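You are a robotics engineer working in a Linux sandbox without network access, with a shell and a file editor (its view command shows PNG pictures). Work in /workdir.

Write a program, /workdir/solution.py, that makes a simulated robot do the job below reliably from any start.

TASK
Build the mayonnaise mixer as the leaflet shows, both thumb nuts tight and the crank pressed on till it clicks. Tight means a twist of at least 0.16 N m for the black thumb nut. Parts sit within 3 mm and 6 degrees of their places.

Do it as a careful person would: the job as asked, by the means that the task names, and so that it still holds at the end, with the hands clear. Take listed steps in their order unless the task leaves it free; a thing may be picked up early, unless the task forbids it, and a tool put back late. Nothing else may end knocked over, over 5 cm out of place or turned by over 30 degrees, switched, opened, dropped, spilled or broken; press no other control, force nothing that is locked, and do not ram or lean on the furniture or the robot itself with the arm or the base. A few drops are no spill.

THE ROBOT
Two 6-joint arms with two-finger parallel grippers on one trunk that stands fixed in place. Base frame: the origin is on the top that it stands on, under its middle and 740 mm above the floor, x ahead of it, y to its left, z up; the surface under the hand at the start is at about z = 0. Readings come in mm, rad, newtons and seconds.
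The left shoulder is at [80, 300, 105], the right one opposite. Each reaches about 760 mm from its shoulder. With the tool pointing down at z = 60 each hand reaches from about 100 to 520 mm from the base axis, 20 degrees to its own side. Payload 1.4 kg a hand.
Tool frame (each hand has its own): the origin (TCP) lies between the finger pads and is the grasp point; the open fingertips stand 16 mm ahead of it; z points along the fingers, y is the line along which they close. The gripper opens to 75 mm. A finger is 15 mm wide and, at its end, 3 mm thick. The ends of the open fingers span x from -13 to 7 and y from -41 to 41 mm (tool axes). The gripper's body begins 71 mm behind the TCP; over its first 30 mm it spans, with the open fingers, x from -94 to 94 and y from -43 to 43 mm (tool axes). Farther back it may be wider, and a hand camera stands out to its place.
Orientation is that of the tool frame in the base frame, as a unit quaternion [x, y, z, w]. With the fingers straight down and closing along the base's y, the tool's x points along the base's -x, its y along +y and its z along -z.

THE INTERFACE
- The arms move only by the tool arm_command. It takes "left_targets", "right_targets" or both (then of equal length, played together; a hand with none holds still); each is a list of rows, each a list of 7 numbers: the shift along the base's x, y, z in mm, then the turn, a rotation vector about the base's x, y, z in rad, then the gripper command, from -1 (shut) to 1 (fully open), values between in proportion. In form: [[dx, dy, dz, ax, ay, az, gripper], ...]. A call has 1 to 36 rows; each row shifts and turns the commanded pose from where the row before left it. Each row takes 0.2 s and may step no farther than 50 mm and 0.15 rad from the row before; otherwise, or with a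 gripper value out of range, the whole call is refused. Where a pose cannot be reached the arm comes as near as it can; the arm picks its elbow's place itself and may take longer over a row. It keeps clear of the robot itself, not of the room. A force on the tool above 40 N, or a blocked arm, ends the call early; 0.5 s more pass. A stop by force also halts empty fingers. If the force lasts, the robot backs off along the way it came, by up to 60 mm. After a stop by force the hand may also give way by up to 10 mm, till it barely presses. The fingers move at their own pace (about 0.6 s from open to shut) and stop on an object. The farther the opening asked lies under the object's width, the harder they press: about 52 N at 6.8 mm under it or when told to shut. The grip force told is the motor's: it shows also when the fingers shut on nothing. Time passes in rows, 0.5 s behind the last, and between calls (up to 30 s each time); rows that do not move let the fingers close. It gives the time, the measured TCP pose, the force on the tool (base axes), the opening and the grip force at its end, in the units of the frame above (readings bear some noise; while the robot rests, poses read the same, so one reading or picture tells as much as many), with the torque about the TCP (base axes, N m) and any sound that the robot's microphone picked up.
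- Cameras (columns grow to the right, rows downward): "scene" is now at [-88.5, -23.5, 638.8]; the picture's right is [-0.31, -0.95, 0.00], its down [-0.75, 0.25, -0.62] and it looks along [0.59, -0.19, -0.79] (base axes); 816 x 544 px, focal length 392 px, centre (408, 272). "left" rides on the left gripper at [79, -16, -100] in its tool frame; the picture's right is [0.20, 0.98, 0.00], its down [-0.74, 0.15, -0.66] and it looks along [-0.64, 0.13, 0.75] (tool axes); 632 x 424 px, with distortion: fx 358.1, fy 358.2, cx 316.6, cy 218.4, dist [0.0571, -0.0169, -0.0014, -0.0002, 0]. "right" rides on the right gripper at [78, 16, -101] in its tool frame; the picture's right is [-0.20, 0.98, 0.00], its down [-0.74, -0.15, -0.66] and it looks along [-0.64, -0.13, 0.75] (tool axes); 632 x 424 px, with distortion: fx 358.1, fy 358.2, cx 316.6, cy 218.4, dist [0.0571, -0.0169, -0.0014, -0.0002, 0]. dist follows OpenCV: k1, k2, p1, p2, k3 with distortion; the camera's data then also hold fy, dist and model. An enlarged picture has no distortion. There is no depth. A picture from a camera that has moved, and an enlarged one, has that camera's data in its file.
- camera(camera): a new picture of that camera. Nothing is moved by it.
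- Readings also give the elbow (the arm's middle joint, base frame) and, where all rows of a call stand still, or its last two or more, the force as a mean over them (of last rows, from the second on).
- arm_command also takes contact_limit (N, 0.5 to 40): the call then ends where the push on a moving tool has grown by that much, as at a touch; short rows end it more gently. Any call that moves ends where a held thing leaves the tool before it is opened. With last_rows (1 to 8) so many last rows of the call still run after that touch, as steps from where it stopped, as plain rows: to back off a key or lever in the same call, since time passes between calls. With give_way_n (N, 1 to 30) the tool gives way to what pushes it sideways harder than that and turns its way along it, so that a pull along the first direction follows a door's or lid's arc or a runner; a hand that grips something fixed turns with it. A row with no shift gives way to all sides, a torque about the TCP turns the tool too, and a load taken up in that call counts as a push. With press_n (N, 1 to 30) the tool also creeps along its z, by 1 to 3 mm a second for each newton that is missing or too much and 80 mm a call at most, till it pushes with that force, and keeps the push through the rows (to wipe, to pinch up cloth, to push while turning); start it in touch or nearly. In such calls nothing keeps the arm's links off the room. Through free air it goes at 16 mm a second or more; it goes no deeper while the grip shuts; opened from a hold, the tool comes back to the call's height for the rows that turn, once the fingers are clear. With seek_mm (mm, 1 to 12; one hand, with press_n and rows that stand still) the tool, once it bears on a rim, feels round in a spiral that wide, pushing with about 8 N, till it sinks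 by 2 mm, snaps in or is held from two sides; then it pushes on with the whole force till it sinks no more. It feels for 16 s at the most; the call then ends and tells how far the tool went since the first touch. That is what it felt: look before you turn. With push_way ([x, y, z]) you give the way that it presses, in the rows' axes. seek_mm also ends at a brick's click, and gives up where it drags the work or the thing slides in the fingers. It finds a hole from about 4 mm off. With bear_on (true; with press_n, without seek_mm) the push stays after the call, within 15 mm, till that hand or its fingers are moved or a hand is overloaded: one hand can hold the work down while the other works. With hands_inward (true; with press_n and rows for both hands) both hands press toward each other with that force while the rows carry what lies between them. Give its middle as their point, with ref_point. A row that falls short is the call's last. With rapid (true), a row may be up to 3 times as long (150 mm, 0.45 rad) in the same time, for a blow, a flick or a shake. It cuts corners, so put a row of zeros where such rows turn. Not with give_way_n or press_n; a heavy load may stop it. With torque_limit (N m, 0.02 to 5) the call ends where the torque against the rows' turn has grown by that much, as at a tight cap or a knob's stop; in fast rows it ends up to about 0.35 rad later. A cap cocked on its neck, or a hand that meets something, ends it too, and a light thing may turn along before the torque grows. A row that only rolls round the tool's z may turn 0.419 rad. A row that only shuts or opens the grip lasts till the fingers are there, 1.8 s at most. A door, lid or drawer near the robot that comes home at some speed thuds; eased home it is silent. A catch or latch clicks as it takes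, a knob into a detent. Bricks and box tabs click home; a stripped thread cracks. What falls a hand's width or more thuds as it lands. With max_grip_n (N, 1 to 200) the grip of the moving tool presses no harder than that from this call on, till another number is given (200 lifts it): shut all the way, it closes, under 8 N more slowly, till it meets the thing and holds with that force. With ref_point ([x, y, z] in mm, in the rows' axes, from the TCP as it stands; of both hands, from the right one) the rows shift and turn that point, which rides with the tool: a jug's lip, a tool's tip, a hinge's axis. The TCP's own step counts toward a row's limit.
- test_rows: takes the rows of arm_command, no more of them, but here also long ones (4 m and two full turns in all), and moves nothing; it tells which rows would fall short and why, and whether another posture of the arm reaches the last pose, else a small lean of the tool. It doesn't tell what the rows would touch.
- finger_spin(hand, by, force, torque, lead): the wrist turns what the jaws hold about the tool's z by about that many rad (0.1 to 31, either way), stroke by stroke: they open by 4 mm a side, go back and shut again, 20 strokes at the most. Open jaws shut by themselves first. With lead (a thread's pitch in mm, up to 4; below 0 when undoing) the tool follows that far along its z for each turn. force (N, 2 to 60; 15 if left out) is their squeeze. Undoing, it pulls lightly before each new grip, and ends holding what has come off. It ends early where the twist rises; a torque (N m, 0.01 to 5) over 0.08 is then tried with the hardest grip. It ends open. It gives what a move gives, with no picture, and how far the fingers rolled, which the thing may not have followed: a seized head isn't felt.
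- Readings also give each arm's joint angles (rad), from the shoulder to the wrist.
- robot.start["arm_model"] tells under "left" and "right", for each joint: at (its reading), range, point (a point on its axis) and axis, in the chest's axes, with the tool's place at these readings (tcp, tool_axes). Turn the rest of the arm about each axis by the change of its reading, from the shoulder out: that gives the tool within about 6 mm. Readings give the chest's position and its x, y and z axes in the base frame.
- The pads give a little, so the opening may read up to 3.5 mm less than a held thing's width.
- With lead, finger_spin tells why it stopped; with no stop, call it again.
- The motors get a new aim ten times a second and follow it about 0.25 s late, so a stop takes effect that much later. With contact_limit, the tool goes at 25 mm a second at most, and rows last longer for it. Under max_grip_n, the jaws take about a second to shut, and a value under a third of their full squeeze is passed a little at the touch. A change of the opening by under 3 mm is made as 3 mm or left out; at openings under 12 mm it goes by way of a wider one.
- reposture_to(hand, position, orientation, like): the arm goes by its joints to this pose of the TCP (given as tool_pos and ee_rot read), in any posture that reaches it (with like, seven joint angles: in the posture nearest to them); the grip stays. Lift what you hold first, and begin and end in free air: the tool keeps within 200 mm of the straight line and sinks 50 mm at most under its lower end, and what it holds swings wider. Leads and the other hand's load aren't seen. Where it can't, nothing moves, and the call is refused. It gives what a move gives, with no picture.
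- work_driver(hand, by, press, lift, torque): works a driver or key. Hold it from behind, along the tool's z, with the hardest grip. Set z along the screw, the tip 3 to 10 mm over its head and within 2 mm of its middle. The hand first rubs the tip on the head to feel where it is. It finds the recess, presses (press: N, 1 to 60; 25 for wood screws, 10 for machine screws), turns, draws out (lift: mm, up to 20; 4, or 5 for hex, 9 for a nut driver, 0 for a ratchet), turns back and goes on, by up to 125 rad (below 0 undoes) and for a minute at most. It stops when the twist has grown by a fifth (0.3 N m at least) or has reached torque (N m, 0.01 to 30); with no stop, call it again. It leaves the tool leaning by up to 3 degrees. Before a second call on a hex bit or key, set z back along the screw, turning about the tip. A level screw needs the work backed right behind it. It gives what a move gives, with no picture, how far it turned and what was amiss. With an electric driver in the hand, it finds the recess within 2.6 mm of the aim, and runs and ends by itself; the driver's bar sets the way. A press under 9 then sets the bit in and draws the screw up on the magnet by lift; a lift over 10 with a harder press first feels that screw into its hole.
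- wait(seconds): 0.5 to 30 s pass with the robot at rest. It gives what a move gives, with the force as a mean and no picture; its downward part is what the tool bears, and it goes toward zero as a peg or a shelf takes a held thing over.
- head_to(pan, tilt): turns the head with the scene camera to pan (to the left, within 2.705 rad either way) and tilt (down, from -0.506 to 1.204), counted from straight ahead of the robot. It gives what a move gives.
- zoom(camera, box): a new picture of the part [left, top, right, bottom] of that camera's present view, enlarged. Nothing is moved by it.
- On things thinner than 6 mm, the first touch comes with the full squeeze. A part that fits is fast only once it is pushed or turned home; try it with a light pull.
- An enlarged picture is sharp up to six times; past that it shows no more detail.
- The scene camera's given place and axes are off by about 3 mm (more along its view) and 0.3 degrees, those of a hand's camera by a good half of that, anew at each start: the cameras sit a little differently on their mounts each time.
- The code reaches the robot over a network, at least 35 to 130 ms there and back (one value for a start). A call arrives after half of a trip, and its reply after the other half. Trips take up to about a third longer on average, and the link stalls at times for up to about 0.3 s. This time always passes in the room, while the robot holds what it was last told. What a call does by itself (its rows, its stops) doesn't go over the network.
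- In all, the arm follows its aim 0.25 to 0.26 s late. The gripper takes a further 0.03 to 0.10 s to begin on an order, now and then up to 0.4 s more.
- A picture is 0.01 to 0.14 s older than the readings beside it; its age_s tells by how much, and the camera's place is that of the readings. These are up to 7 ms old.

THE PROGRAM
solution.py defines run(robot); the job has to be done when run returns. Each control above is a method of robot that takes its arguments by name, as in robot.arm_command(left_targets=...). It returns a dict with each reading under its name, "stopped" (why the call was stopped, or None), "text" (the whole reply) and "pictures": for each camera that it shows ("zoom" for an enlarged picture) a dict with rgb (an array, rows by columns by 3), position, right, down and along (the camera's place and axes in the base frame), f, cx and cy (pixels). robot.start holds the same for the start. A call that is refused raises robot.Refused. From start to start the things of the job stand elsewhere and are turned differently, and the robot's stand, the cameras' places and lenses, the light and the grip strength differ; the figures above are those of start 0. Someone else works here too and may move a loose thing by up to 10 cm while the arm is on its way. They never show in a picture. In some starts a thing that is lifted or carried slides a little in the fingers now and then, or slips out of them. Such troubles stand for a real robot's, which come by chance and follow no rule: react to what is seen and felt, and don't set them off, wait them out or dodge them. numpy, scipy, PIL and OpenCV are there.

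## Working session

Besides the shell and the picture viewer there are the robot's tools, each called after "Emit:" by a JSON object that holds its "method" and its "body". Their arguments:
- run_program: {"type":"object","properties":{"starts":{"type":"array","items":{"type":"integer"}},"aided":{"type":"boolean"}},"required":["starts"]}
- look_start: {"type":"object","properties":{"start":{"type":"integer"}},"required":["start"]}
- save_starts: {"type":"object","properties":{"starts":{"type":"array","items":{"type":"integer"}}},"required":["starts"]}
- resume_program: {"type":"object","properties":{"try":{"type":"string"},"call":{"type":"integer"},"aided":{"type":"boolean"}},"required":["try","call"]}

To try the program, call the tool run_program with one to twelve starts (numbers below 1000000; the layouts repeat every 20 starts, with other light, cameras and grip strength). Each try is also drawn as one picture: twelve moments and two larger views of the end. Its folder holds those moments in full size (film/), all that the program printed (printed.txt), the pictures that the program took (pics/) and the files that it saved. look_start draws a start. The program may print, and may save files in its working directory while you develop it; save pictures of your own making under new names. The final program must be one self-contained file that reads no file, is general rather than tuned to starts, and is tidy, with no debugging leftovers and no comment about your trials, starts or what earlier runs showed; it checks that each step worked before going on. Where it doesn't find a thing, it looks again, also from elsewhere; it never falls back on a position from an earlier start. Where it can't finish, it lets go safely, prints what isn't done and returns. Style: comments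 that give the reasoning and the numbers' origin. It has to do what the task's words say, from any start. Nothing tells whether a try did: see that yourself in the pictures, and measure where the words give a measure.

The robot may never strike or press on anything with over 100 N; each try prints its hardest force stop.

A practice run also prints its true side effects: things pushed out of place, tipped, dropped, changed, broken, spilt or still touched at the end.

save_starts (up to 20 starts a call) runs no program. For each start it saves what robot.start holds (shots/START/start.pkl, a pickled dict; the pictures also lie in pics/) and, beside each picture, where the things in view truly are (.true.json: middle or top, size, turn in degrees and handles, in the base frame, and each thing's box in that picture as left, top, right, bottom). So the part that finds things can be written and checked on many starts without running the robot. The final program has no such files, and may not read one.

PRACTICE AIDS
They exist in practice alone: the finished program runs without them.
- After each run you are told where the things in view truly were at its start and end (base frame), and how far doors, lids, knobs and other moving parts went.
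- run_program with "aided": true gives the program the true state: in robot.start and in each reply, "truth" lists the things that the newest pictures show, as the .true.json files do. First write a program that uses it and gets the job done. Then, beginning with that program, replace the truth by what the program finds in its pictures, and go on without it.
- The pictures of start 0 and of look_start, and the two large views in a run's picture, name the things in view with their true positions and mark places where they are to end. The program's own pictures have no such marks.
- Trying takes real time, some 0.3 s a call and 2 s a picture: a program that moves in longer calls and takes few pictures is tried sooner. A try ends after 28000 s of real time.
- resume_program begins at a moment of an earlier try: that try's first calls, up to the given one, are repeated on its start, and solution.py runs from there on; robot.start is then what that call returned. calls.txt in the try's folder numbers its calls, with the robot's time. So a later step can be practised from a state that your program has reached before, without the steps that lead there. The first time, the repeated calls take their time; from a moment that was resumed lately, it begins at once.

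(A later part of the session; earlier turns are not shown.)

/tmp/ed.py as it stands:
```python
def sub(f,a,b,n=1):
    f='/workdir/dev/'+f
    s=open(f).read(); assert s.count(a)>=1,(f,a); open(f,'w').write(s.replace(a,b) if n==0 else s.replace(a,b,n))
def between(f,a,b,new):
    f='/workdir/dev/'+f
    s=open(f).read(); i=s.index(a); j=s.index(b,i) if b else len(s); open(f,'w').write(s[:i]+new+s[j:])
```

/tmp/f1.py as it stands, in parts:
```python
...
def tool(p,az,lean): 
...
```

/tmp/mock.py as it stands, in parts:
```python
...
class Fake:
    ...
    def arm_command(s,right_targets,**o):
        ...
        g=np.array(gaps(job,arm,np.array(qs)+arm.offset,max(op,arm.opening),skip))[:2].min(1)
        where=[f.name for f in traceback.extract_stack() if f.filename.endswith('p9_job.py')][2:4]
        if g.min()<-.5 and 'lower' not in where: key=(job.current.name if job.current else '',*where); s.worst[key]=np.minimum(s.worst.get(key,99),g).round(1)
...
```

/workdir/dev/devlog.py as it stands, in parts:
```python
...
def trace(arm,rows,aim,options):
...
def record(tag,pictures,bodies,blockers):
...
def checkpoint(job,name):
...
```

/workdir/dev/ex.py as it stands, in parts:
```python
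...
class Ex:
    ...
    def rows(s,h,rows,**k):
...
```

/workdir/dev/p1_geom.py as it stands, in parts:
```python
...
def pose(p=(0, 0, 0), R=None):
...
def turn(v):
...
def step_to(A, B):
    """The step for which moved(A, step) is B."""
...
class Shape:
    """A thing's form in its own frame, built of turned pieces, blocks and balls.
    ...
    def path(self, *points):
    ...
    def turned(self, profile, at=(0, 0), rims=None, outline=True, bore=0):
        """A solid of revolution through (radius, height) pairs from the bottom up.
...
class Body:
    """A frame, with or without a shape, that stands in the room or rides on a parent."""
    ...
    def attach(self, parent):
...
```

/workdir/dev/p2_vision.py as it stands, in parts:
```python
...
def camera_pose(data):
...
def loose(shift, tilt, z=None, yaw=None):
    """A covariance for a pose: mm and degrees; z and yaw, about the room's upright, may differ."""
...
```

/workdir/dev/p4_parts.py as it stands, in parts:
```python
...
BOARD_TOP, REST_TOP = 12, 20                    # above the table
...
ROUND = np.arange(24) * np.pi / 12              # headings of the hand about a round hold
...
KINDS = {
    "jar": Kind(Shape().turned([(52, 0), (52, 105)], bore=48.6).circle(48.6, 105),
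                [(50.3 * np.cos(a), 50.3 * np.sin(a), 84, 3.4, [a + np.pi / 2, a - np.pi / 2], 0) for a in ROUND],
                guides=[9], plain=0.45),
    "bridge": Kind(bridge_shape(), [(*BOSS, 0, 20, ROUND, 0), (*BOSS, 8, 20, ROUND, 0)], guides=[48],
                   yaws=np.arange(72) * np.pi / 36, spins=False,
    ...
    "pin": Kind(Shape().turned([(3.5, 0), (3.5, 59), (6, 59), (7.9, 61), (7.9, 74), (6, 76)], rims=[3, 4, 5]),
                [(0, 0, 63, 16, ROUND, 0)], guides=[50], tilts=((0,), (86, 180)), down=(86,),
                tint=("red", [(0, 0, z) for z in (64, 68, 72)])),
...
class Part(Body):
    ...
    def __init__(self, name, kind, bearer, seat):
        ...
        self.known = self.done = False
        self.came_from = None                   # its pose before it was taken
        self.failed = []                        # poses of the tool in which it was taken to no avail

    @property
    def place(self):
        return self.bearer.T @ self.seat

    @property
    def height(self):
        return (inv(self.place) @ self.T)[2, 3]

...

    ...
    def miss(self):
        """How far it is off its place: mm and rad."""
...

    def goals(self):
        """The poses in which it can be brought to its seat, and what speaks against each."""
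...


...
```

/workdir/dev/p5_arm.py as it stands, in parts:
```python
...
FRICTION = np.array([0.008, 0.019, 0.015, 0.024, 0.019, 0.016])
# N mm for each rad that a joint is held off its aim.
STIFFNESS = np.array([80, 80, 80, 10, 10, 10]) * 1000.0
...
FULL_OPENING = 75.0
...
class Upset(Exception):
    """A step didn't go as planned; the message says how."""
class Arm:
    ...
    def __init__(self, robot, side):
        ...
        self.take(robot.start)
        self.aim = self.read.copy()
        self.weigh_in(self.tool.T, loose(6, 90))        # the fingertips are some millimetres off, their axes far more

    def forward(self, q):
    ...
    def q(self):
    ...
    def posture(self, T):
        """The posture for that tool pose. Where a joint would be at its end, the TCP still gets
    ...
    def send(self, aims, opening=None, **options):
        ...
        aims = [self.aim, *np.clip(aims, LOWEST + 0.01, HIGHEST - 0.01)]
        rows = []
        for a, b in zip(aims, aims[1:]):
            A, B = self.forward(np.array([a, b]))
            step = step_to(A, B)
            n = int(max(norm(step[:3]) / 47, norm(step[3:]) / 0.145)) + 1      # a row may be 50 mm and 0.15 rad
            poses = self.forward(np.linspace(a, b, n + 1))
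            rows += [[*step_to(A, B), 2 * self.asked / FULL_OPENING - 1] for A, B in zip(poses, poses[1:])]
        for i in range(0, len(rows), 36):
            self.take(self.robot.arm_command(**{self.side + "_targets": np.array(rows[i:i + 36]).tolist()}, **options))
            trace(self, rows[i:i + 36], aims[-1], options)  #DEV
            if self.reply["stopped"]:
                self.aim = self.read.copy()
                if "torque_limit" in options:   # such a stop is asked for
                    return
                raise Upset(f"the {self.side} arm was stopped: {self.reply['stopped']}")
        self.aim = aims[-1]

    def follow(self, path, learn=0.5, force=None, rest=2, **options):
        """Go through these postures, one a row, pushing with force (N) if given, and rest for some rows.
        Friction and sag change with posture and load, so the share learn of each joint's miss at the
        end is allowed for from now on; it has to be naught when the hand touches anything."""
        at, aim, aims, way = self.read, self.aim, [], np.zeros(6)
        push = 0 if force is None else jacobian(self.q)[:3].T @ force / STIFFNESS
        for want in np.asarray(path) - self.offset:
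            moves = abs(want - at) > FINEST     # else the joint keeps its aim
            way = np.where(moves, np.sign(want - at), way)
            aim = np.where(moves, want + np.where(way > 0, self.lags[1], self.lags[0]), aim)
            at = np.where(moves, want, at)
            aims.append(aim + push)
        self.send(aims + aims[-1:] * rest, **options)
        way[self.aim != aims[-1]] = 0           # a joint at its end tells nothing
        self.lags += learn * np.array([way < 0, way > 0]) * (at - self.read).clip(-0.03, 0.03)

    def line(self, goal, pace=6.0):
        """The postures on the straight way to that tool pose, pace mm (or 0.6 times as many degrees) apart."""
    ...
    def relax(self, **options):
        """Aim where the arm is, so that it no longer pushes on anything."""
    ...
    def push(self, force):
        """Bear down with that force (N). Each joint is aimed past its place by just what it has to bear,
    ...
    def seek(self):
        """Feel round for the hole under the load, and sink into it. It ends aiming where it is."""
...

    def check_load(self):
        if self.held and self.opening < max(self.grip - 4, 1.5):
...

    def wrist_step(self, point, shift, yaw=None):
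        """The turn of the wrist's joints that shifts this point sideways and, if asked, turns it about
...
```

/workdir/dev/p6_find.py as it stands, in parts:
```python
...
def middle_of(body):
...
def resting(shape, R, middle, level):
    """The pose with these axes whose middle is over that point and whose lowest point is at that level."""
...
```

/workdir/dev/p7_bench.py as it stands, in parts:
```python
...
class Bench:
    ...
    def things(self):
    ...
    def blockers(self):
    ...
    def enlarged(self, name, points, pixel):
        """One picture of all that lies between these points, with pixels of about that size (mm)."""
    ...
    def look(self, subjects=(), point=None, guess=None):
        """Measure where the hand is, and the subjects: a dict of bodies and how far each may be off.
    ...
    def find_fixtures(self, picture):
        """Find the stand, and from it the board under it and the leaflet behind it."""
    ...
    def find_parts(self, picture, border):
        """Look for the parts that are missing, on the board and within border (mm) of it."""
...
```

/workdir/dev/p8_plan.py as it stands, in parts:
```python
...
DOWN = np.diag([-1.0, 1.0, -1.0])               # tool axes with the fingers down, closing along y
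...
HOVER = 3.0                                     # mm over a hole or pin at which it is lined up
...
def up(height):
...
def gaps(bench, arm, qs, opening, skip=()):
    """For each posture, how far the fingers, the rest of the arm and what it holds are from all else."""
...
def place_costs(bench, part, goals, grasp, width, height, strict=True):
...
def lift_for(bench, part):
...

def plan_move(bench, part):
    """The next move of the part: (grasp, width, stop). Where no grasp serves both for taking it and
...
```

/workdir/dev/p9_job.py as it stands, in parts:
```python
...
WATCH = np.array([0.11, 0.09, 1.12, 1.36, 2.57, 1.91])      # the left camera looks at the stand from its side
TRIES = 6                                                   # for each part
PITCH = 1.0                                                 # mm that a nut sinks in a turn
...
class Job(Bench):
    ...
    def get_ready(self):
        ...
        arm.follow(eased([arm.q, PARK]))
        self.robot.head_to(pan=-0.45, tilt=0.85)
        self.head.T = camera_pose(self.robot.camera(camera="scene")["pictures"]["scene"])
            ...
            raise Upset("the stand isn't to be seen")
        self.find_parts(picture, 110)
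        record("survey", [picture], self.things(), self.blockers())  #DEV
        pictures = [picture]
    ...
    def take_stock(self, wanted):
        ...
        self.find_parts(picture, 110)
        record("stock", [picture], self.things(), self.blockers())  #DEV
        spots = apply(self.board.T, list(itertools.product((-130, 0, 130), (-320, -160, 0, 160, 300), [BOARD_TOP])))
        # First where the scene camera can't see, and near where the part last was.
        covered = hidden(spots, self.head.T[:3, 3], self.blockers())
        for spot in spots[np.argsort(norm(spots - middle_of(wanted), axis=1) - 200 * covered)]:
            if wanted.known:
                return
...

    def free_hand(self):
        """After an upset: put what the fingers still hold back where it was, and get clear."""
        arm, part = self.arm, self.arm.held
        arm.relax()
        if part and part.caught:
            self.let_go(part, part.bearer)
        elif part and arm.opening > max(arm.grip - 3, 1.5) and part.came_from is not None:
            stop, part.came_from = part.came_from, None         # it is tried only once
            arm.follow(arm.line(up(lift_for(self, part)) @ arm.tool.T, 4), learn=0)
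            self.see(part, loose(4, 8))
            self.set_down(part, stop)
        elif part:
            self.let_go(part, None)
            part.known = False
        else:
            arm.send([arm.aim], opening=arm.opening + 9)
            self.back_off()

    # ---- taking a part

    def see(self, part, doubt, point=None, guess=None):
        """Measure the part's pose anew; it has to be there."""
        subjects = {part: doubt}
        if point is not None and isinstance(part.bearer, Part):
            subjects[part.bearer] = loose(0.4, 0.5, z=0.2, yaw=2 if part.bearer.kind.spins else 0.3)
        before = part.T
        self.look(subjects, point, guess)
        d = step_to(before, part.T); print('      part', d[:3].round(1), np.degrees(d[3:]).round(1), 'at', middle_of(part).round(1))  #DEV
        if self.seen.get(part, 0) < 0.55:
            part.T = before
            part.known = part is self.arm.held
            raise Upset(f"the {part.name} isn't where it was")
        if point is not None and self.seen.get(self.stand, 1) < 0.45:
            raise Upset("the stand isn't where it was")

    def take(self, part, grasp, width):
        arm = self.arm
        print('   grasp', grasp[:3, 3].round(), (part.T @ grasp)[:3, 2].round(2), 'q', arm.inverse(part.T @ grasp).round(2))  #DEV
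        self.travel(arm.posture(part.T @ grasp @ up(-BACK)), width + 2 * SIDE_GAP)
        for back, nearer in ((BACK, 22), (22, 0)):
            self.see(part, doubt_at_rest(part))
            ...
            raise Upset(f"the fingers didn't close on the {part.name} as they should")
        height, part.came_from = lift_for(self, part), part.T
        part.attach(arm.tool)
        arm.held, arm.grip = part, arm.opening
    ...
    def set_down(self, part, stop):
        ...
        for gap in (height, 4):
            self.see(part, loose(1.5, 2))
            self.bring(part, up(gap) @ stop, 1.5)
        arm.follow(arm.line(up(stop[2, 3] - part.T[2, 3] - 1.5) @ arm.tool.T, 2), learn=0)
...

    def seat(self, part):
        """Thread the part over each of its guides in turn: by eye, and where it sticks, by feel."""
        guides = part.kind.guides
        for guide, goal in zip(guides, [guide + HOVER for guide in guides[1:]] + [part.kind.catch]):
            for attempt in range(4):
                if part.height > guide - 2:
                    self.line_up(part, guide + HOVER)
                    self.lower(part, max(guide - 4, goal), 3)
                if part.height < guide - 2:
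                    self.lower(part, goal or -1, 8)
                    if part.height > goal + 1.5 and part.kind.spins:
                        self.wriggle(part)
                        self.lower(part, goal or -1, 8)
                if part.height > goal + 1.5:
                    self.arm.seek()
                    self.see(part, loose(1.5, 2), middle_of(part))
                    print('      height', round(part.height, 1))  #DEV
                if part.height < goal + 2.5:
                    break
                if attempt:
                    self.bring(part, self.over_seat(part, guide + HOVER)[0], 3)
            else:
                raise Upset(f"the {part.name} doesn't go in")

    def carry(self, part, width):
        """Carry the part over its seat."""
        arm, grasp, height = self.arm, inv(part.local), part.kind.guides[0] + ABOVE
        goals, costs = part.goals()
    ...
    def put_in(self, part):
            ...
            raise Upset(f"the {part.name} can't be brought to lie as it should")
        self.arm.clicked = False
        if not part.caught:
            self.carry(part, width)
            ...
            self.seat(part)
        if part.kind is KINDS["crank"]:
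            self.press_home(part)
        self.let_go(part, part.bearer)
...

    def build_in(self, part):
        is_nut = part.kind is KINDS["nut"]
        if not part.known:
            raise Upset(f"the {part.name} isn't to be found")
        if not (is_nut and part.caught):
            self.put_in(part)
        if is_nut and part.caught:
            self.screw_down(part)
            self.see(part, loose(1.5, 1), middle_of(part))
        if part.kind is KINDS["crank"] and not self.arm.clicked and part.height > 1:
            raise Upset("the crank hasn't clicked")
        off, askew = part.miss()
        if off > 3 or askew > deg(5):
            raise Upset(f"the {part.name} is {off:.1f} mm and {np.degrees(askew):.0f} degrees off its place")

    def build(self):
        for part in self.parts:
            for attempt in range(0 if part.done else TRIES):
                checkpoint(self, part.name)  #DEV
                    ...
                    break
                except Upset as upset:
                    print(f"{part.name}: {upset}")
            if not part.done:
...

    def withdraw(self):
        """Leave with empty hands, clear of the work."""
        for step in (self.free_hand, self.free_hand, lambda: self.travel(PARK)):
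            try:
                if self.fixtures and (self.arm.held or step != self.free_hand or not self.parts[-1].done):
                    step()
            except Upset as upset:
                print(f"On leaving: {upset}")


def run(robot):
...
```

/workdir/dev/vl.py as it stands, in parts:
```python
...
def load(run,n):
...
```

View /tmp/s.jpg

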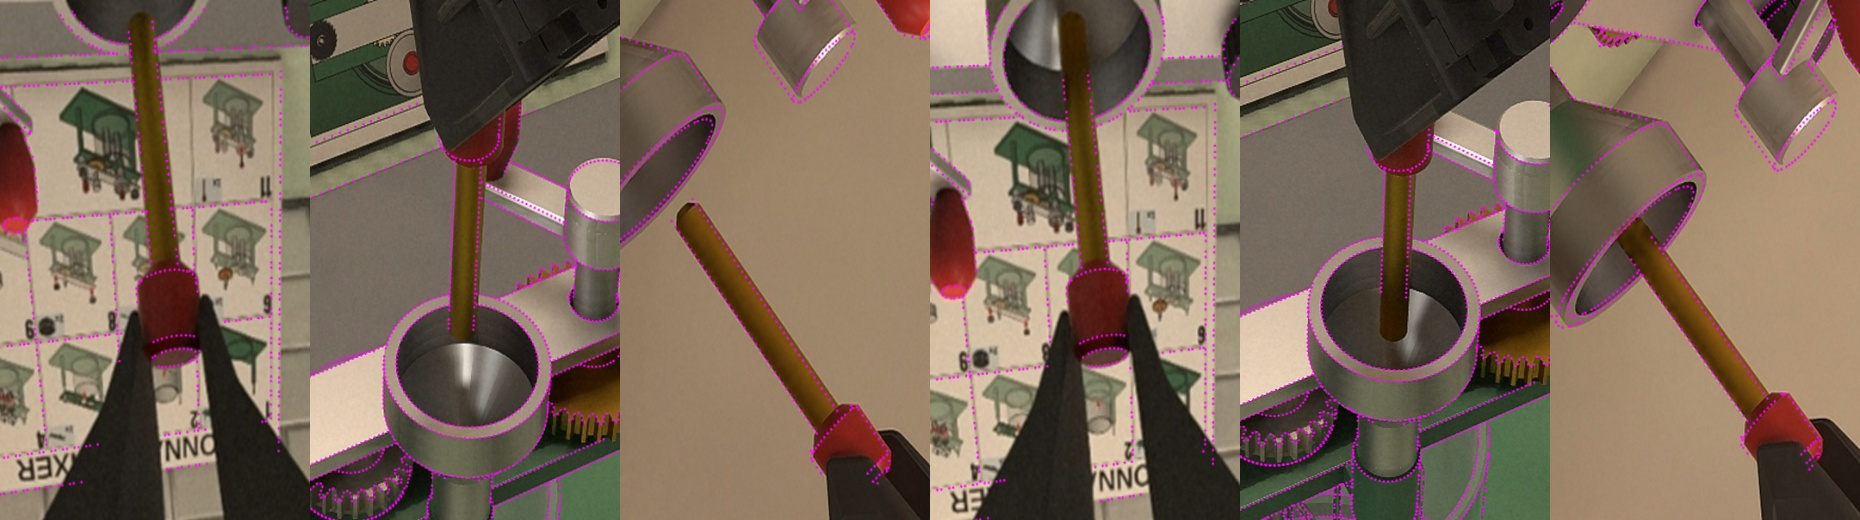

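```bash
cd /workdir/dev; cat > /tmp/c.py <<'E'
import sys; sys.path.insert(0,'/workdir/dev')
from vl import *
for r,R,z in ((3.5,7.9,61),(3.2,7.9,61),(3,7.9,61),(2.8,7.9,61),(3,7.5,61),(3,7.2,61),(3,7.5,60),(3,7.5,62)):
  out=[]
  for n in (112,113,114,115,116):
    d,allb,bodies,arms,pics=load('026_start1',n); pin=allb['drip pin']; pin.attach(pics[0].camera)
    pin.shape=Shape().turned([(r, 0), (r, z-2), (R-2, z-2), (R, z), (R, 74), (R-2, 76)],rims=[3,4,5])
    f=fit(pics,bodies,{pin:loose(1.5,2),pics[0].camera:loose(1.5,.4),**{p.camera:loose(.3,.05) for p in pics[1:]}},bodies+arms,14); out+=[round(float(x.mean()),2) for x in f[pin]]
  print(r,R,z,out,np.mean(out).round(3))
E
python /tmp/c.py
```

```text
3.5 7.9 61 [0.75, 0.68, 0.79, 0.62, 0.42, 0.45, 0.67, 0.46, 0.42] 0.584
3.2 7.9 61 [0.71, 0.61, 0.64, 0.51, 0.6, 0.4, 0.58, 0.49, 0.42] 0.551
3 7.9 61 [0.64, 0.56, 0.54, 0.56, 0.55, 0.36, 0.5, 0.46, 0.4] 0.508
2.8 7.9 61 [0.58, 0.58, 0.59, 0.61, 0.35, 0.4, 0.5, 0.47, 0.45] 0.503
3 7.5 61 [0.65, 0.57, 0.51, 0.54, 0.53, 0.32, 0.48, 0.51, 0.4] 0.501
3 7.2 61 [0.63, 0.55, 0.57, 0.5, 0.53, 0.36, 0.45, 0.51, 0.43] 0.503
3 7.5 60 [0.63, 0.54, 0.56, 0.57, 0.63, 0.28, 0.5, 0.59, 0.3] 0.511
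3 7.5 62 [0.6, 0.53, 0.54, 0.5, 0.55, 0.32, 0.45, 0.53, 0.37] 0.488
```

```bash
cd /workdir/dev; cat > /tmp/e2.py <<'E'
exec(open('/tmp/ed.py').read())
sub('p4_parts.py','''guides=[50], tilts=((0,), (86, 180)), down=(86,),''','''guides=[50], tilts=((0,), (86, 180)), down=(86,), plain=0.56,''')
between('p5_arm.py','        rows = []\n        for a, b in zip(aims','    def follow(','''        rows = []
        for a, b in zip(aims, aims[1:]):
            for n in itertools.count(1):
                poses = self.forward(np.linspace(a, b, n + 1))
                steps = np.array([step_to(A, B) for A, B in zip(poses, poses[1:])])
                if (norm(steps.reshape(-1, 2, 3), axis=2) < [49, 0.148]).all():     # a row may be 50 mm and 0.15 rad
                    break
            rows += [[*step, 2 * self.asked / FULL_OPENING - 1] for step in steps]
        for i in range(0, len(rows), 36):
            self.take(self.robot.arm_command(**{self.side + "_targets": np.array(rows[i:i + 36]).tolist()}, **options))
            trace(self, rows[i:i + 36], aims[-1], options)  #DEV
            if self.reply["stopped"]:
                self.aim = self.read.copy()
                if "torque_limit" in options:   # such a stop is asked for
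                    return
                raise Upset(f"the {self.side} arm was stopped: {self.reply['stopped']}")
            if "out of reach" in self.reply["text"]:
                self.aim_here()
                raise Upset(f"the {self.side} arm fell short")
        self.aim = aims[-1]

    def aim_here(self):
        """Rows are steps from the robot's own aim. Where that has strayed from ours, the one order
        that names a pose outright brings the two together again."""
        here, reply = self.read, self.reply
        self.take(self.robot.reposture_to(hand=self.side, position=reply[self.side + "_tool_pos"],
                                          orientation=reply[self.side + "_ee_rot"], like=reply[self.side + "_joint angles"]))
        print('      aim_here', (self.read - here).round(3), self.reply['stopped'])  #DEV
        self.aim = self.read.copy() if self.reply["stopped"] else here

''')
sub('p5_arm.py','''        self.aim = self.read.copy()
        self.check_load()
''','''        self.aim_here()
''')
between('p5_arm.py','    def check_load','    def wrist_step','')
E
python /tmp/e2.py; grep -n check_load p*.py
cat > /workdir/solution.py <<'E'
import sys; sys.path.insert(0,'/workdir/dev')
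from p9_job import *
import devlog, traceback
np.set_printoptions(linewidth=200,suppress=True,precision=3)
def show(arm,tag): print(tag,'aim-read',(arm.aim-arm.read).round(3),arm.reply['right_tool_pos'],arm.reply['right_ft_force'],arm.reply['time_s'],[l for l in arm.reply['text'].splitlines() if not l.startswith(('left_','right_','chest','head','time_s'))])
def run(robot):
    try:
        job=Job(robot); job.get_ready(); arm=job.arm
        spot=free_spots(job,job.parts[-3])[0]
        T=pose(spot+Z*35,rot(Z*np.arctan2(*(spot-arm.base)[1::-1]))@rot(-Y*.3)@DOWN)
        job.travel(arm.posture(T),20); job.look(); job.bring(arm.tool,T); show(arm,'over')
        arm.aim_here(); show(arm,'free aim_here'); job.bring(arm.tool,T); show(arm,'over')
        for k in range(2):
            arm.follow(arm.line(up(-25)@T,3),learn=0); show(arm,'down')
            if k: arm.push(15); show(arm,'pushed')
            else:
                still = [0, 0, 0, 0, 0, 0, 2 * arm.asked / FULL_OPENING - 1]
                arm.take(robot.arm_command(right_targets=[still] * 2, press_n=8, seek_mm=4, push_way=[0, 0, -1])); show(arm,'seek')
            arm.aim_here(); show(arm,'aim_here'); arm.relax(); show(arm,'relax')
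            arm.follow(arm.line(T,3),learn=0); show(arm,'up'); print(step_to(arm.tool.T,T))
    except Exception: traceback.print_exc(file=sys.stdout)
E
```

```text
(no output)
```

Emit:
{"method": "run_program", "body": {"starts": [1], "aided": true}}

```text
start 1: the program ran to its end; ended at 48 s after 20 calls; force stops 0; side effects: none; picture: runs/027_start1/film.png
truly, at the start (base frame, mm): mixer jar middle [530.0, 31.0, 65.0], turned 97.0 degrees; mixer bridge middle [499.0, -245.0, 26.0], turned -90.0 degrees; wire beater middle [369.0, 5.0, 76.0], turned 94.0 degrees; small gear middle [270.0, -415.0, 19.0], turned -90.0 degrees; wire beater middle [412.0, -95.0, 76.0], turned 10.0 degrees; small gear middle [208.0, -450.0, 13.0], turned 110.0 degrees; large gear middle [350.0, -440.0, 41.0], turned -90.0 degrees; gear strap middle [425.0, -245.0, 23.0], turned -90.0 degrees; oil funnel middle [446.0, -522.0, 49.0], turned 116.0 degrees; drip pin middle [500.0, -480.0, 50.0], turned -90.0 degrees; black thumb nut middle [264.0, -528.0, 20.0], turned -54.0 degrees; black thumb nut middle [330.0, -520.0, 20.0], turned -103.0 degrees; mixer crank middle [435.0, -423.0, 23.0], turned 157.0 degrees; red napkin middle [481.0, 226.0, 18.0], its own corners [[499.0, 219.0, 8.0], [533.0, 145.0, 10.0], [459.0, 111.0, 1.0], [379.0, 328.0, 1.0]], 33% lying open; blue peg tin middle [270.0, 290.0, 15.0], turned -90.0 degrees; clothes peg middle [260.0, 195.0, 6.0], turned -90.0 degrees
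truly, at the end (base frame, mm): mixer jar middle [530.0, 31.0, 65.0], turned 97.0 degrees; mixer bridge middle [499.0, -245.0, 26.0], turned -90.0 degrees; wire beater middle [369.0, 5.0, 76.0], turned 94.0 degrees; small gear middle [270.0, -415.0, 19.0], turned -90.0 degrees; wire beater middle [412.0, -95.0, 76.0], turned 10.0 degrees; small gear middle [208.0, -450.0, 13.0], turned 110.0 degrees; large gear middle [350.0, -440.0, 41.0], turned -90.0 degrees; gear strap middle [425.0, -245.0, 23.0], turned -90.0 degrees; oil funnel middle [446.0, -522.0, 49.0], turned 116.0 degrees; drip pin middle [500.0, -480.0, 50.0], turned -90.0 degrees; black thumb nut middle [264.0, -528.0, 20.0], turned -54.0 degrees; black thumb nut middle [330.0, -520.0, 20.0], turned -103.0 degrees; mixer crank middle [435.0, -423.0, 23.0], turned 157.0 degrees; mixer stand middle [305.0, -255.0, 100.0], turned -90.0 degrees; grey drying board middle [385.0, -255.0, 24.0], turned -90.0 degrees; red napkin middle [481.0, 226.0, 18.0], its own corners [[499.0, 219.0, 8.0], [533.0, 145.0, 10.0], [459.0, 111.0, 1.0], [379.0, 328.0, 1.0]], 33% lying open
camera [ 0.691 -0.268 -0.632 -0.001  0.001  0.001]
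{'stand': [0.81], "stand's foot": [0.68], 'board': [0.75], 'rack': [0.75], 'leaflet': [0.77]}
   bridge 1.13 [ 497. -247.   26.] 0 True
   strap 1.12 [ 423. -247.   23.] 0 True
   jar 1.12 [528.  29.  65.] 1 True
   left beater 1.12 [367.   3.  76.] 1 True
   right beater 1.06 [410. -97.  76.] 1 True
   funnel 1.08 [ 444. -524.   48.] 0 True
   large gear 1.06 [ 348. -442.   41.] 0 True
   drip pin 1.27 [ 498. -482.   50.] 0 True
   crank 1.04 [ 432. -424.   23.] 88 True
   left small gear 0.97 [ 268. -417.   20.] 0 True
   right small gear 0.55 [ 206. -456.    8.] 0 True
   left thumb nut 1.07 [ 328. -522.   20.] 1 True
   right thumb nut 0.96 [ 262. -530.   20.] 1 True
left 1.0425768142496843 [-0.7 -1.5  1.5 -0.8 -0.7  0.5]
      tries [0.43, 1.01]
right 1.014564384315594 [-0.3 -0.4  0.6  0.6 -1.1 -3.4]
offset [ 0.2 -0.   0.   0.8 -0.9 -2.9]
Traceback (most recent call last):
  File "solution.py", line 9, in run
    spot=free_spots(job,job.parts[-3])[0]
         ~~~~~~~~~~~~~~~~~~~~~~~~~~~~~^^^
IndexError: list index out of range
```

```bash
cd /workdir; sed -i 's/free_spots(job,job.parts\[-3\])\[0\]/np.array([275.,-70,17])/' solution.py
```

```text
(no output)
```

Emit:
{"method": "run_program", "body": {"starts": [1], "aided": true}}

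```text
start 1: the program ran to its end; ended at 110 s after 53 calls; force stops 0; side effects: mixer board is still touched; picture: runs/028_start1/film.png
truly, at the start (base frame, mm): mixer jar middle [530.0, 31.0, 65.0], turned 97.0 degrees; mixer bridge middle [499.0, -245.0, 26.0], turned -90.0 degrees; wire beater middle [369.0, 5.0, 76.0], turned 94.0 degrees; small gear middle [270.0, -415.0, 19.0], turned -90.0 degrees; wire beater middle [412.0, -95.0, 76.0], turned 10.0 degrees; small gear middle [208.0, -450.0, 13.0], turned 110.0 degrees; large gear middle [350.0, -440.0, 41.0], turned -90.0 degrees; gear strap middle [425.0, -245.0, 23.0], turned -90.0 degrees; oil funnel middle [446.0, -522.0, 49.0], turned 116.0 degrees; drip pin middle [500.0, -480.0, 50.0], turned -90.0 degrees; black thumb nut middle [264.0, -528.0, 20.0], turned -54.0 degrees; black thumb nut middle [330.0, -520.0, 20.0], turned -103.0 degrees; mixer crank middle [435.0, -423.0, 23.0], turned 157.0 degrees; red napkin middle [481.0, 226.0, 18.0], its own corners [[499.0, 219.0, 8.0], [533.0, 145.0, 10.0], [459.0, 111.0, 1.0], [379.0, 328.0, 1.0]], 33% lying open; blue peg tin middle [270.0, 290.0, 15.0], turned -90.0 degrees; clothes peg middle [260.0, 195.0, 6.0], turned -90.0 degrees
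truly, at the end (base frame, mm): mixer jar middle [530.0, 31.0, 65.0], turned 97.0 degrees; mixer bridge middle [499.0, -245.0, 26.0], turned -90.0 degrees; wire beater middle [369.0, 5.0, 76.0], turned 94.0 degrees; small gear middle [270.0, -415.0, 19.0], turned -90.0 degrees; wire beater middle [412.0, -95.0, 76.0], turned 10.0 degrees; small gear middle [207.0, -450.0, 13.0], turned 109.0 degrees; large gear middle [350.0, -440.0, 41.0], turned -90.0 degrees; gear strap middle [425.0, -245.0, 23.0], turned -90.0 degrees; oil funnel middle [446.0, -522.0, 49.0], turned 116.0 degrees; drip pin middle [500.0, -480.0, 50.0], turned -90.0 degrees; black thumb nut middle [264.0, -528.0, 20.0], turned -54.0 degrees; black thumb nut middle [330.0, -520.0, 20.0], turned -103.0 degrees; mixer crank middle [434.0, -423.0, 23.0], turned 157.0 degrees; mixer stand middle [305.0, -255.0, 100.0], turned -90.0 degrees; grey drying board middle [385.0, -255.0, 24.0], turned -90.0 degrees; clothes peg middle [260.0, 195.0, 6.0], turned -90.0 degrees
0.1   -0.173  0.048] ["right joints allow a turn about the tool's z of: [1.92, -2.269]"]
over aim-read [ 0.036  0.033  0.    -0.1   -0.173  0.048] [274.8, -66.9, 54.4] [2.1, -11.7, 7.0] 83.4 ["right joints allow a turn about the tool's z of: [1.92, -2.269]"]
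   SHORT [ 0.037  0.087  0.056 -0.168 -0.176  0.046] ["right joints allow a turn about the tool's z of: [1.92, -2.269]"]
down aim-read [ 0.037  0.087  0.056 -0.168 -0.176  0.046] [274.4, -66.6, 51.6] [0.9, -13.6, 27.2] 86.2 ["right joints allow a turn about the tool's z of: [1.92, -2.269]"]
seek aim-read [ 0.099  0.12  -0.02  -0.112 -0.018  0.063] [263.3, -69.0, 44.2] [-1.4, -0.9, -1.3] 98.2 ["right joints allow a turn about the tool's z of: [2.094, -2.269]", 'the right tool went since the first touch: [-14.0, 1.5, -10.6]', 'stopped in row 2 (right hand): it sank and bears again, or is held from two sides; the commanded pose is now the measured one']
      aim_here [0.002 0.    0.    0.    0.004 0.   ] None
aim_here aim-read [-0.002  0.     0.     0.    -0.004  0.   ] [263.1, -68.8, 44.1] [0.2, -0.8, 0.3] 99.0 []
relax aim-read [ 0.008  0.009 -0.001 -0.029 -0.028  0.013] [257.8, -62.1, 45.3] [-0.9, -1.0, -0.1] 99.8 ["right joints allow a turn about the tool's z of: [2.094, -2.269]"]
up aim-read [ 0.01   0.02  -0.027  0.02   0.017  0.011] [264.3, -58.8, 48.2] [-1.6, -3.5, -1.0] 102.1 ["right joints allow a turn about the tool's z of: [1.92, -2.269]"]
[ 8.755 -3.818  5.334  0.009 -0.021  0.008]
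   SHORT [-0.021  0.068  0.055 -0.161  0.028 -0.026] ["right joints allow a turn about the tool's z of: [2.094, -2.269]"]
down aim-read [-0.021  0.068  0.055 -0.161  0.028 -0.026] [267.1, -60.4, 45.8] [-8.5, -3.6, 22.9] 104.7 ["right joints allow a turn about the tool's z of: [2.094, -2.269]"]
pushed aim-read [ 0.006  0.061  0.043  0.009 -0.059  0.014] [262.3, -59.4, 43.9] [-0.7, -3.3, 15.7] 106.5 ["right joints allow a turn about the tool's z of: [2.094, -2.269]"]
      aim_here [-0.002 -0.003 -0.001  0.002  0.003  0.   ] None
aim_here aim-read [ 0.002  0.003  0.001 -0.002 -0.003  0.   ] [263.6, -59.6, 45.3] [1.2, -0.5, 3.5] 107.3 []
relax aim-read [ 0.011  0.009 -0.001 -0.034 -0.069  0.014] [263.3, -58.8, 45.6] [0.9, -3.0, 5.2] 108.1 ["right joints allow a turn about the tool's z of: [1.92, -2.269]"]
up aim-read [-0.013  0.023 -0.032  0.019  0.022 -0.017] [268.5, -64.9, 47.7] [-3.1, -2.0, -1.9] 110.1 ["right joints allow a turn about the tool's z of: [2.094, -2.269]"]
[ 4.881  1.803  5.528  0.013 -0.02  -0.001]
```

```bash
cd /workdir; grep -n "offset \[" -A30 runs/028_start1/printed.txt | cut -c1-150 | head -30; python -c "
import pickle,numpy as np
np.set_printoptions(precision=3,suppress=True,linewidth=200)
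for r in ('026_start1','026_start2'):
    c=pickle.load(open(f'runs/{r}/calls.pkl','rb')); L=np.array([x['lags'] for x in c if x['t']<(1450 if r[-1]=='1' else 600)])
    print(np.percentile(L,[0,5,50,95,100],axis=0).reshape(5,-1))
"
```

```text
19:offset [ 0.2 -0.   0.   0.8 -1.  -2.9]
20-      tries [0.71, 1.14]
21:    look 3 sure 1.14 hand [ 7.4 -4.   0.2] offset [ 0.1 -0.4 -0.2  1.7  0.2 -3.5] {'stand': -1.0}
22-      bring [-4.5  6.9 -1.2] [ 1.7  0.2 -0.3]
23-      bring [-3.1  6.2 -1.7] [0.8 0.6 0.3]
24-      bring [-2.4  5.8 -0.6] [0.8 0.5 0.3]
25-      bring [-2.9  6.1 -1.1] [1.  0.7 0.7]
26-      trim [-2.8  5.3 -1.1] [1.  0.7 0.6]
27-   SHORT [ 0.03   0.03  -0.02  -0.057 -0.075  0.033] ["right joints allow a turn about the tool's z of: [1.92, -2.269]"]
28-      trim [-2.8  5.3 -1.1] [1.  0.7 0.6]
29-   SHORT [ 0.03   0.03  -0.02  -0.06  -0.083  0.035] ["right joints allow a turn about the tool's z of: [1.92, -2.269]"]
30-      trim [-2.7  5.5 -1. ] [1.1 0.6 0.6]
31-   SHORT [ 0.03   0.03  -0.02  -0.062 -0.09   0.037] ["right joints allow a turn about the tool's z of: [1.92, -2.269]"]
32-      trim [-2.7  5.5 -1. ] [1.1 0.6 0.6]
33-   SHORT [ 0.03   0.03  -0.019 -0.064 -0.096  0.039] ["right joints allow a turn about the tool's z of: [1.92, -2.269]"]
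34-      trim [-2.6  5.  -1.3] [0.9 0.6 0.6]
35-   SHORT [ 0.028  0.029 -0.019 -0.066 -0.104  0.038] ["right joints allow a turn about the tool's z of: [1.92, -2.269]"]
36-      trim [-2.1  4.6 -1. ] [1.  0.5 0.6]
37-   SHORT [ 0.03   0.029 -0.019 -0.068 -0.108  0.041] ["right joints allow a turn about the tool's z of: [1.92, -2.269]"]
38-over aim-read [ 0.03   0.029 -0.019 -0.068 -0.108  0.041] [275.8, -67.8, 54.6] [0.1, -8.4, 2.0] 70.3 ["right joints allow a turn about the tool's z
39-      aim_here [-0.002 -0.001  0.     0.006  0.007 -0.004] None
40-free aim_here aim-read [ 0.002  0.001  0.    -0.006 -0.007  0.004] [276.6, -69.8, 54.9] [-0.1, -0.9, -0.4] 71.2 []
41-      bring [-3.   7.4 -1.2] [1.5 0.7 0.7]
42-   SHORT [ 0.032  0.031  0.    -0.074 -0.114  0.036] ["right joints allow a turn about the tool's z of: [1.92, -2.269]"]
43-      bring [-2.3  4.8 -1. ] [1.  0.6 0.7]
44-   SHORT [ 0.034  0.032  0.    -0.079 -0.123  0.036] ["right joints allow a turn about the tool's z of: [1.92, -2.269]"]
45-      bring [-2.1  4.5 -1. ] [1.  0.5 0.6]
46-   SHORT [ 0.034  0.033  0.    -0.084 -0.132  0.036] ["right joints allow a turn about the tool's z of: [1.92, -2.269]"]
47-      bring [-1.6  4.1 -1. ] [1.  0.5 0.5]
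48-   SHORT [ 0.036  0.035  0.    -0.09  -0.142  0.036] ["right joints allow a turn about the tool's z of: [1.92, -2.269]"]
[[-0.011 -0.051 -0.028 -0.067 -0.021 -0.019  0.003 -0.007  0.007 -0.022  0.009  0.01 ]
 [-0.009 -0.031 -0.028 -0.044 -0.02  -0.016  0.005 -0.005  0.011 -0.016  0.012  0.013]
 [-0.004 -0.019 -0.023 -0.027 -0.012 -0.007  0.009  0.01   0.015  0.018  0.017  0.016]
 [ 0.003 -0.011 -0.006 -0.019  0.013  0.059  0.02   0.022  0.025  0.027  0.058  0.072]
 [ 0.005 -0.011 -0.001 -0.019  0.018  0.065  0.021  0.028  0.048  0.03   0.059  0.074]]
[[-0.017 -0.038 -0.035 -0.037 -0.026 -0.021 -0.004  0.008  0.006  0.005  0.014  0.005]
 [-0.016 -0.033 -0.035 -0.034 -0.024 -0.021 -0.003  0.009  0.007  0.009  0.015  0.006]
 [-0.008 -0.022 -0.021 -0.027 -0.021 -0.013  0.002  0.014  0.014  0.011  0.021  0.011]
 [-0.005 -0.013 -0.017 -0.016 -0.016 -0.011  0.004  0.03   0.023  0.02   0.032  0.012]
 [-0.004 -0.007 -0.009 -0.012 -0.015 -0.01   0.008  0.036  0.026  0.026  0.032  0.016]]
```

```bash
cd /workdir/dev; cat > /tmp/e3.py <<'E'
exec(open('/tmp/ed.py').read())
# ---- arm
sub('p5_arm.py','''        self.lags += learn * np.array([way < 0, way > 0]) * (at - self.read).clip(-0.03, 0.03)
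''','''        self.lags += learn * np.array([way < 0, way > 0]) * (at - self.read).clip(-0.03, 0.03)
        self.lags = self.lags.clip(-MOST_LAG, MOST_LAG)
''')
sub('p5_arm.py','''# N mm for each rad''','''MOST_LAG = 0.07                                 # more than this isn't friction or sag, but something in the way
# N mm for each rad''')
# ---- parts
sub('p4_parts.py','''    def goals(self):''','''    @property
    def in_place(self):
        """The task allows 3 mm and 6 degrees; one degree is kept for the pictures' error."""
        off, askew = self.miss()
        return off < 3 and askew < deg(5)

    def goals(self):''')
sub('p4_parts.py','''# its pose before it was taken''','''# where it last lay on the board''')
# ---- job
between('p9_job.py','''        self.robot.head_to(pan=-0.45''','''        self.find_parts(picture, 110)
        record("survey"''','''        for pan, tilt in HEAD_TURNS:
            self.robot.head_to(pan=pan, tilt=tilt)
            self.head.T = camera_pose(self.robot.camera(camera="scene")["pictures"]["scene"])
            picture = self.enlarged("scene", WORK_PLACE, 0.5)
            self.find_fixtures(picture)
            if self.fixtures:
                break
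        else:
            raise Upset("the stand isn't to be seen")
''')
sub('p9_job.py','''TRIES = 6 ''','''HEAD_TURNS = ((-0.45, 0.85), (-0.25, 0.75), (-0.65, 0.95))  # the first has the board in the picture's middle
TRIES = 6 ''')
sub('p9_job.py','''        record("stock", [picture], self.things(), self.blockers())  #DEV
''','''        record("stock", [picture], self.things(), self.blockers())  #DEV
        if not wanted.known and norm((middle_of(wanted) - wanted.place[:3, 3])[:2]) < 60:
            # It was lost over its seat, and may have dropped into it.
            wanted.T, wanted.known = wanted.place @ up(wanted.kind.catch), True
            wanted.known = self.sight(wanted, loose(2, 3, z=6), middle_of(wanted)) and self.seen[wanted] > SURE
''')
between('p9_job.py','    def free_hand(self):','    def take(self, part','''    def free_hand(self):
        """After an upset: put down what the fingers still hold, and get clear."""
        arm, part = self.arm, self.arm.held
        arm.aim_here()
        arm.lags = np.array([-FRICTION, FRICTION])
        if not part:
            arm.relax(opening=arm.opening + 9)
            self.back_off()
        elif arm.opening < max(arm.grip - 3, 1.5):      # it has slipped out
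            self.let_go(part, None)
            part.known = False
        elif part.caught:
            self.let_go(part, part.bearer)
        else:
            if part.threaded or gaps(self, arm, arm.q[None], arm.opening)[2] < 10:
                arm.follow(arm.line(up(lift_for(self, part)) @ arm.tool.T, 4), learn=0)
            self.sight(part, loose(4, 8))
            self.set_down(part, place_aside(self, part))

    # ---- taking a part

    def sight(self, part, doubt, point=None, guess=None):
        """Measure the part's pose anew. Returns whether it showed."""
        subjects = {part: doubt}
        if point is not None and isinstance(part.bearer, Part):
            subjects[part.bearer] = loose(0.4, 0.5, z=0.2, yaw=2 if part.bearer.kind.spins else 0.3)
        before = part.local
        T0 = part.T  #DEV
        self.look(subjects, point, guess)
        d = step_to(T0, part.T); print('      part', d[:3].round(1), np.degrees(d[3:]).round(1), 'at', middle_of(part).round(1))  #DEV
        if self.seen.get(part, 0) < 0.55:
            part.local = before
        return self.seen.get(part, 0) >= 0.55

    def see(self, part, doubt, point=None, guess=None):
        """The same, where the part has to be there."""
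        if not self.sight(part, doubt, point, guess):
            part.known = part is self.arm.held
            raise Upset(f"the {part.name} isn't where it was")
        if point is not None and self.seen.get(self.stand, 1) < 0.45:
            raise Upset("the stand isn't where it was")

''')
sub('p9_job.py','''        height, part.came_from = lift_for(self, part), part.T
''','''        height = lift_for(self, part)
        if not part.threaded:
            part.came_from = part.T
''')
sub('p9_job.py','''            self.see(part, loose(1.5, 2))
            self.bring(part, up(gap) @ stop, 1.5)''','''            self.sight(part, loose(1.5, 2))
            self.bring(part, up(gap) @ stop, 1.5)''')
between('p9_job.py','    def seat(self, part):','    def carry(','''    def seat(self, part):
        """Thread the part over each of its guides in turn: by eye, and if that fails twice, by feel."""
        guides = part.kind.guides
        for guide, goal in zip(guides, [guide + HOVER for guide in guides[1:]] + [part.kind.catch]):
            for attempt in range(4):
                if part.height > guide - 2:
                    self.line_up(part, guide + HOVER)
                    self.lower(part, max(guide - 4, goal), 3)
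                if part.height > guide - 2 and attempt > 1:
                    self.arm.seek()
                    self.see(part, loose(1.5, 2), middle_of(part))
                if part.height < guide - 2:
                    self.lower(part, goal or -1, 8)
                    if part.height > goal + 2 and part.kind.spins:
                        self.wriggle(part)
                        self.lower(part, goal or -1, 8)
                # The last bit it drops by itself, once the fingers no longer hold it askew.
                if part.height < min(goal + 3.5, guide - 2):
                    break
                self.arm.relax()
                print('      stuck', round(part.height, 1))  #DEV
                self.arm.follow(self.arm.line(up(guide + HOVER - part.height) @ self.arm.tool.T, 3), learn=0)
                self.see(part, loose(1.5, 3), middle_of(part))
            else:
                raise Upset(f"the {part.name} doesn't go in")

''')
between('p9_job.py','''        self.arm.clicked = False
        if not part.caught:''','''        if part.kind is KINDS["crank"]:
            self.press_home''','''        if part.caught:                         # from an earlier attempt: it only has to be turned the right way
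            self.arm.follow(self.arm.line(part.place @ up(part.height) @ inv(part.local), 3), learn=0)
        else:
            self.carry(part, width)
            checkpoint(self, part.name + ' carried')  #DEV
            self.arm.clicked = False
            self.seat(part)
''')
between('p9_job.py','    def build_in(self, part):','    def build(self):','''    def build_in(self, part):
        is_nut, is_crank = (part.kind is KINDS[kind] for kind in ("nut", "crank"))
        if not part.known:
            raise Upset(f"the {part.name} isn't to be found")
        if part.threaded:                       # an earlier attempt has left it there
            self.see(part, loose(2, 2), middle_of(part))
        if not (part.caught if is_nut else part.in_place and (self.arm.clicked or not is_crank)):
            self.put_in(part)
        if is_nut and part.caught:
            self.screw_down(part)
            self.see(part, loose(1.5, 1), middle_of(part))
        if is_crank and not self.arm.clicked:
            raise Upset("the crank hasn't clicked")
        if not part.in_place:
            off, askew = part.miss()
            raise Upset(f"the {part.name} is {off:.1f} mm and {np.degrees(askew):.0f} degrees off its place")

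''')
sub('p9_job.py','''                except Upset as upset:
                    print(f"{part.name}: {upset}")''','''                except (Upset, self.robot.Refused) as upset:
                    print(f"{part.name}: {upset}")''')
between('p9_job.py','    def withdraw(self):','\n\ndef run(','''    def withdraw(self):
        """Leave with empty hands, clear of the work."""
        arm = self.arm
        steps = [self.free_hand, lambda: arm.held and self.let_go(arm.held, None), lambda: self.travel(PARK)]
        for step in steps[-1:] if self.parts[-1].done else steps:
            try:
                step()
            except (Upset, self.robot.Refused) as upset:
                print(f"On leaving: {upset}")
''')
# ---- planner
sub('p8_plan.py','''def plan_move(bench, part):''','''def place_aside(bench, part):
    """Where to put down a part that can't be built in as it is held: back where it lay, or else
    on a free spot, just as it hangs."""
    back = [part.came_from @ turn(Z * yaw) for yaw in (ROUND if part.kind.spins else [0])]
    others = [resting(part.shape, rot(Z * yaw) @ part.T[:3, :3], spot, BOARD_TOP) for spot in free_spots(bench, part) for yaw in ROUND]
    for stops in filter(None, (back, others)):
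        costs = place_costs(bench, part, np.array(stops), inv(part.local), bench.arm.grip, lift_for(bench, Body("", part.shape, stops[0])), False)
        if np.isfinite(costs.min()):
            return stops[costs.argmin()]
    raise Upset(f"there is no place to put the {part.name} down")


def plan_move(bench, part):''')
E
python /tmp/e3.py; cat /tmp/tplan.py | head -40; cd /workdir; (OMP_NUM_THREADS=1 python /tmp/mock.py '[9]' 0 '[0,0,0,-4.9,0,0]' & OMP_NUM_THREADS=1 python /tmp/mock.py '[11,14]' 0; wait) 2>&1 | cut -c1-900
```

```text
import sys; sys.path.insert(0,'/workdir/dev')
from dbg import *
from p8_plan import *
import time,json,glob
class R: pass
NAMES={'mixer jar':'jar','wire beater':'beater','oil funnel':'funnel','drip pin':'pin','gear strap':'strap','black thumb nut':'nut','mixer bridge':'bridge','small gear':'small gear','large gear':'large gear','mixer crank':'crank'}
def world(s):
    r=R(); r.start=pickle.load(open(f'shots/{s}/start.pkl','rb')); b=Bench(r); dx=-50*(s==9)
    b.board.T=pose((385+dx,-255,0)); b.stand.T=pose((305+dx,-255,12),rot(-Z*np.pi/2)); b.leaflet.T=pose((562+dx,-255,4),rot(Y*.509))
    b.fixtures=[b.stand,b.foot,b.board,b.rack,b.leaflet,b.rests,b.room]
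    T={}
    for f in glob.glob(f'shots/{s}/pics/*.true.json'):
        for t in json.load(open(f))['things']:
            if t['name'] in NAMES: T[(t['name'],tuple(t['centre']))]=t
    for t in T.values():
        k=KINDS[NAMES[t['name']]]; p=[p for p in b.parts if p.kind is k and not p.known][0]; c=np.array(t['centre'])
        Rr=rot(Z*deg(t['yaw']))@rot(X*deg(t['tilt']))
        if p.name=='crank': Rr=rot(Z*deg(t['yaw']))@rot(X*deg(89))
        if k.leans and t['tilt']>3: Rr=rot(Z*(-np.pi/2 if c[1]>-590 else 0))@rot(X*deg(t['tilt']))
        if k is KINDS['beater'] and t['tilt']>3: Rr=rot(Z*deg(137))@rot(X*deg(88))
        lev=0 if (k.leans and t['tilt']>3) else (12 if t['tilt']>3 else t['foot_top_z'][0])
        p.T=resting(p.shape,Rr,c,lev); p.known=True
    b.watcher.read=np.array([.3,.3,1,1,1.57,0]); b.watcher.place_tool()
    return b
def seats(p): return p.goals()
def desc(T): z=T[:3,2]; return f"az{np.degrees(np.arctan2(z[1],z[0])):.0f} tilt{np.degrees(angle(z,-Z)):.0f}"
if __name__=='__main__':
  for s in eval(sys.argv[1]):
    b=world(s); out=[]; t0=time.time()
    for p in b.parts:
        t=time.time(); r=choose_grasp(b,p,seats(p),p.kind.guides[0]+6) if p.known else None
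        if len(sys.argv)>2: print(p.name,None if r is None else (round(r[0],2),r[2],'part',desc(r[1]),'pick',desc(p.T@r[1]),'place',desc(r[3]@r[1]),b.arm.inverse(r[3]@r[1]).round(2)),round(time.time()-t,1))
        out.append('--'+p.name if r is None else f'{r[0]:.1f}')
        p.T=p.bearer.T@p.seat; p.known=True
    print(s,' '.join(out),round(time.time()-t0))
9 [-4.9  0.   0. ] FAILED sim 325 calls 162 pics 132 cpu 7 !strap: the strap can't be taken as it lies (['put_in', 'plan_move']); Traceback (most recent call last):
  File "/tmp/mock.py", line 62, in go
    try: job.travel(PARK); job.build(); job.withdraw()
                           ~~~~~~~~~^^
  File "/workdir/dev/p9_job.py", line 434, in build
    self.free_hand()
    ~~~~~~~~~~~~~~^^
  File "/workdir/dev/p9_job.py", line 139, in free_hand
    arm.aim_here()
    ~~~~~~~~~~~~^^
  File "/workdir/dev/p5_arm.py", line 141, in aim_here
    self.take(self.robot.reposture_to(hand=self.side, position=reply[self.side + "_tool_pos"],
              ^^^^^^^^^^^^^^^^^^^^^^^
AttributeError: 'Fake' object has no attribute 'reposture_to'
 {}
11 [-4.7 -3.5  4.3] FAILED sim 869 calls 418 pics 215 cpu 27 !crank: the crank can't be taken as it lies (['put_in', 'plan_move']); Traceback (most recent call last):
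  File "/tmp/mock.py", line 62, in go
    try: job.travel(PARK); job.build(); job.withdraw()
                           ~~~~~~~~~^^
  File "/workdir/dev/p9_job.py", line 434, in build
    self.free_hand()
    ~~~~~~~~~~~~~~^^
  File "/workdir/dev/p9_job.py", line 139, in free_hand
    arm.aim_here()
    ~~~~~~~~~~~~^^
  File "/workdir/dev/p5_arm.py", line 141, in aim_here
    self.take(self.robot.reposture_to(hand=self.side, position=reply[self.side + "_tool_pos"],
              ^^^^^^^^^^^^^^^^^^^^^^^
AttributeError: 'Fake' object has no attribute 'reposture_to'
 {}
14 [3.6 1.4 0.5] FAILED sim 842 calls 388 pics 200 cpu 26 !crank: the crank can't be taken as it lies (['put_in', 'plan_move']); Traceback (most recent call last):
  File "/tmp/mock.py", line 62, in go
    try: job.travel(PARK); job.build(); job.withdraw()
                           ~~~~~~~~~^^
  File "/workdir/dev/p9_job.py", line 434, in build
    self.free_hand()
    ~~~~~~~~~~~~~~^^
  File "/workdir/dev/p9_job.py", line 139, in free_hand
    arm.aim_here()
    ~~~~~~~~~~~~^^
  File "/workdir/dev/p5_arm.py", line 141, in aim_here
    self.take(self.robot.reposture_to(hand=self.side, position=reply[self.side + "_tool_pos"],
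              ^^^^^^^^^^^^^^^^^^^^^^^
AttributeError: 'Fake' object has no attribute 'reposture_to'
 {('strap', 'put_in', 'seat'): [-1.8, 26.0], ('strap', 'put_in', 'let_go'): [-0.5, 26.0]}
```

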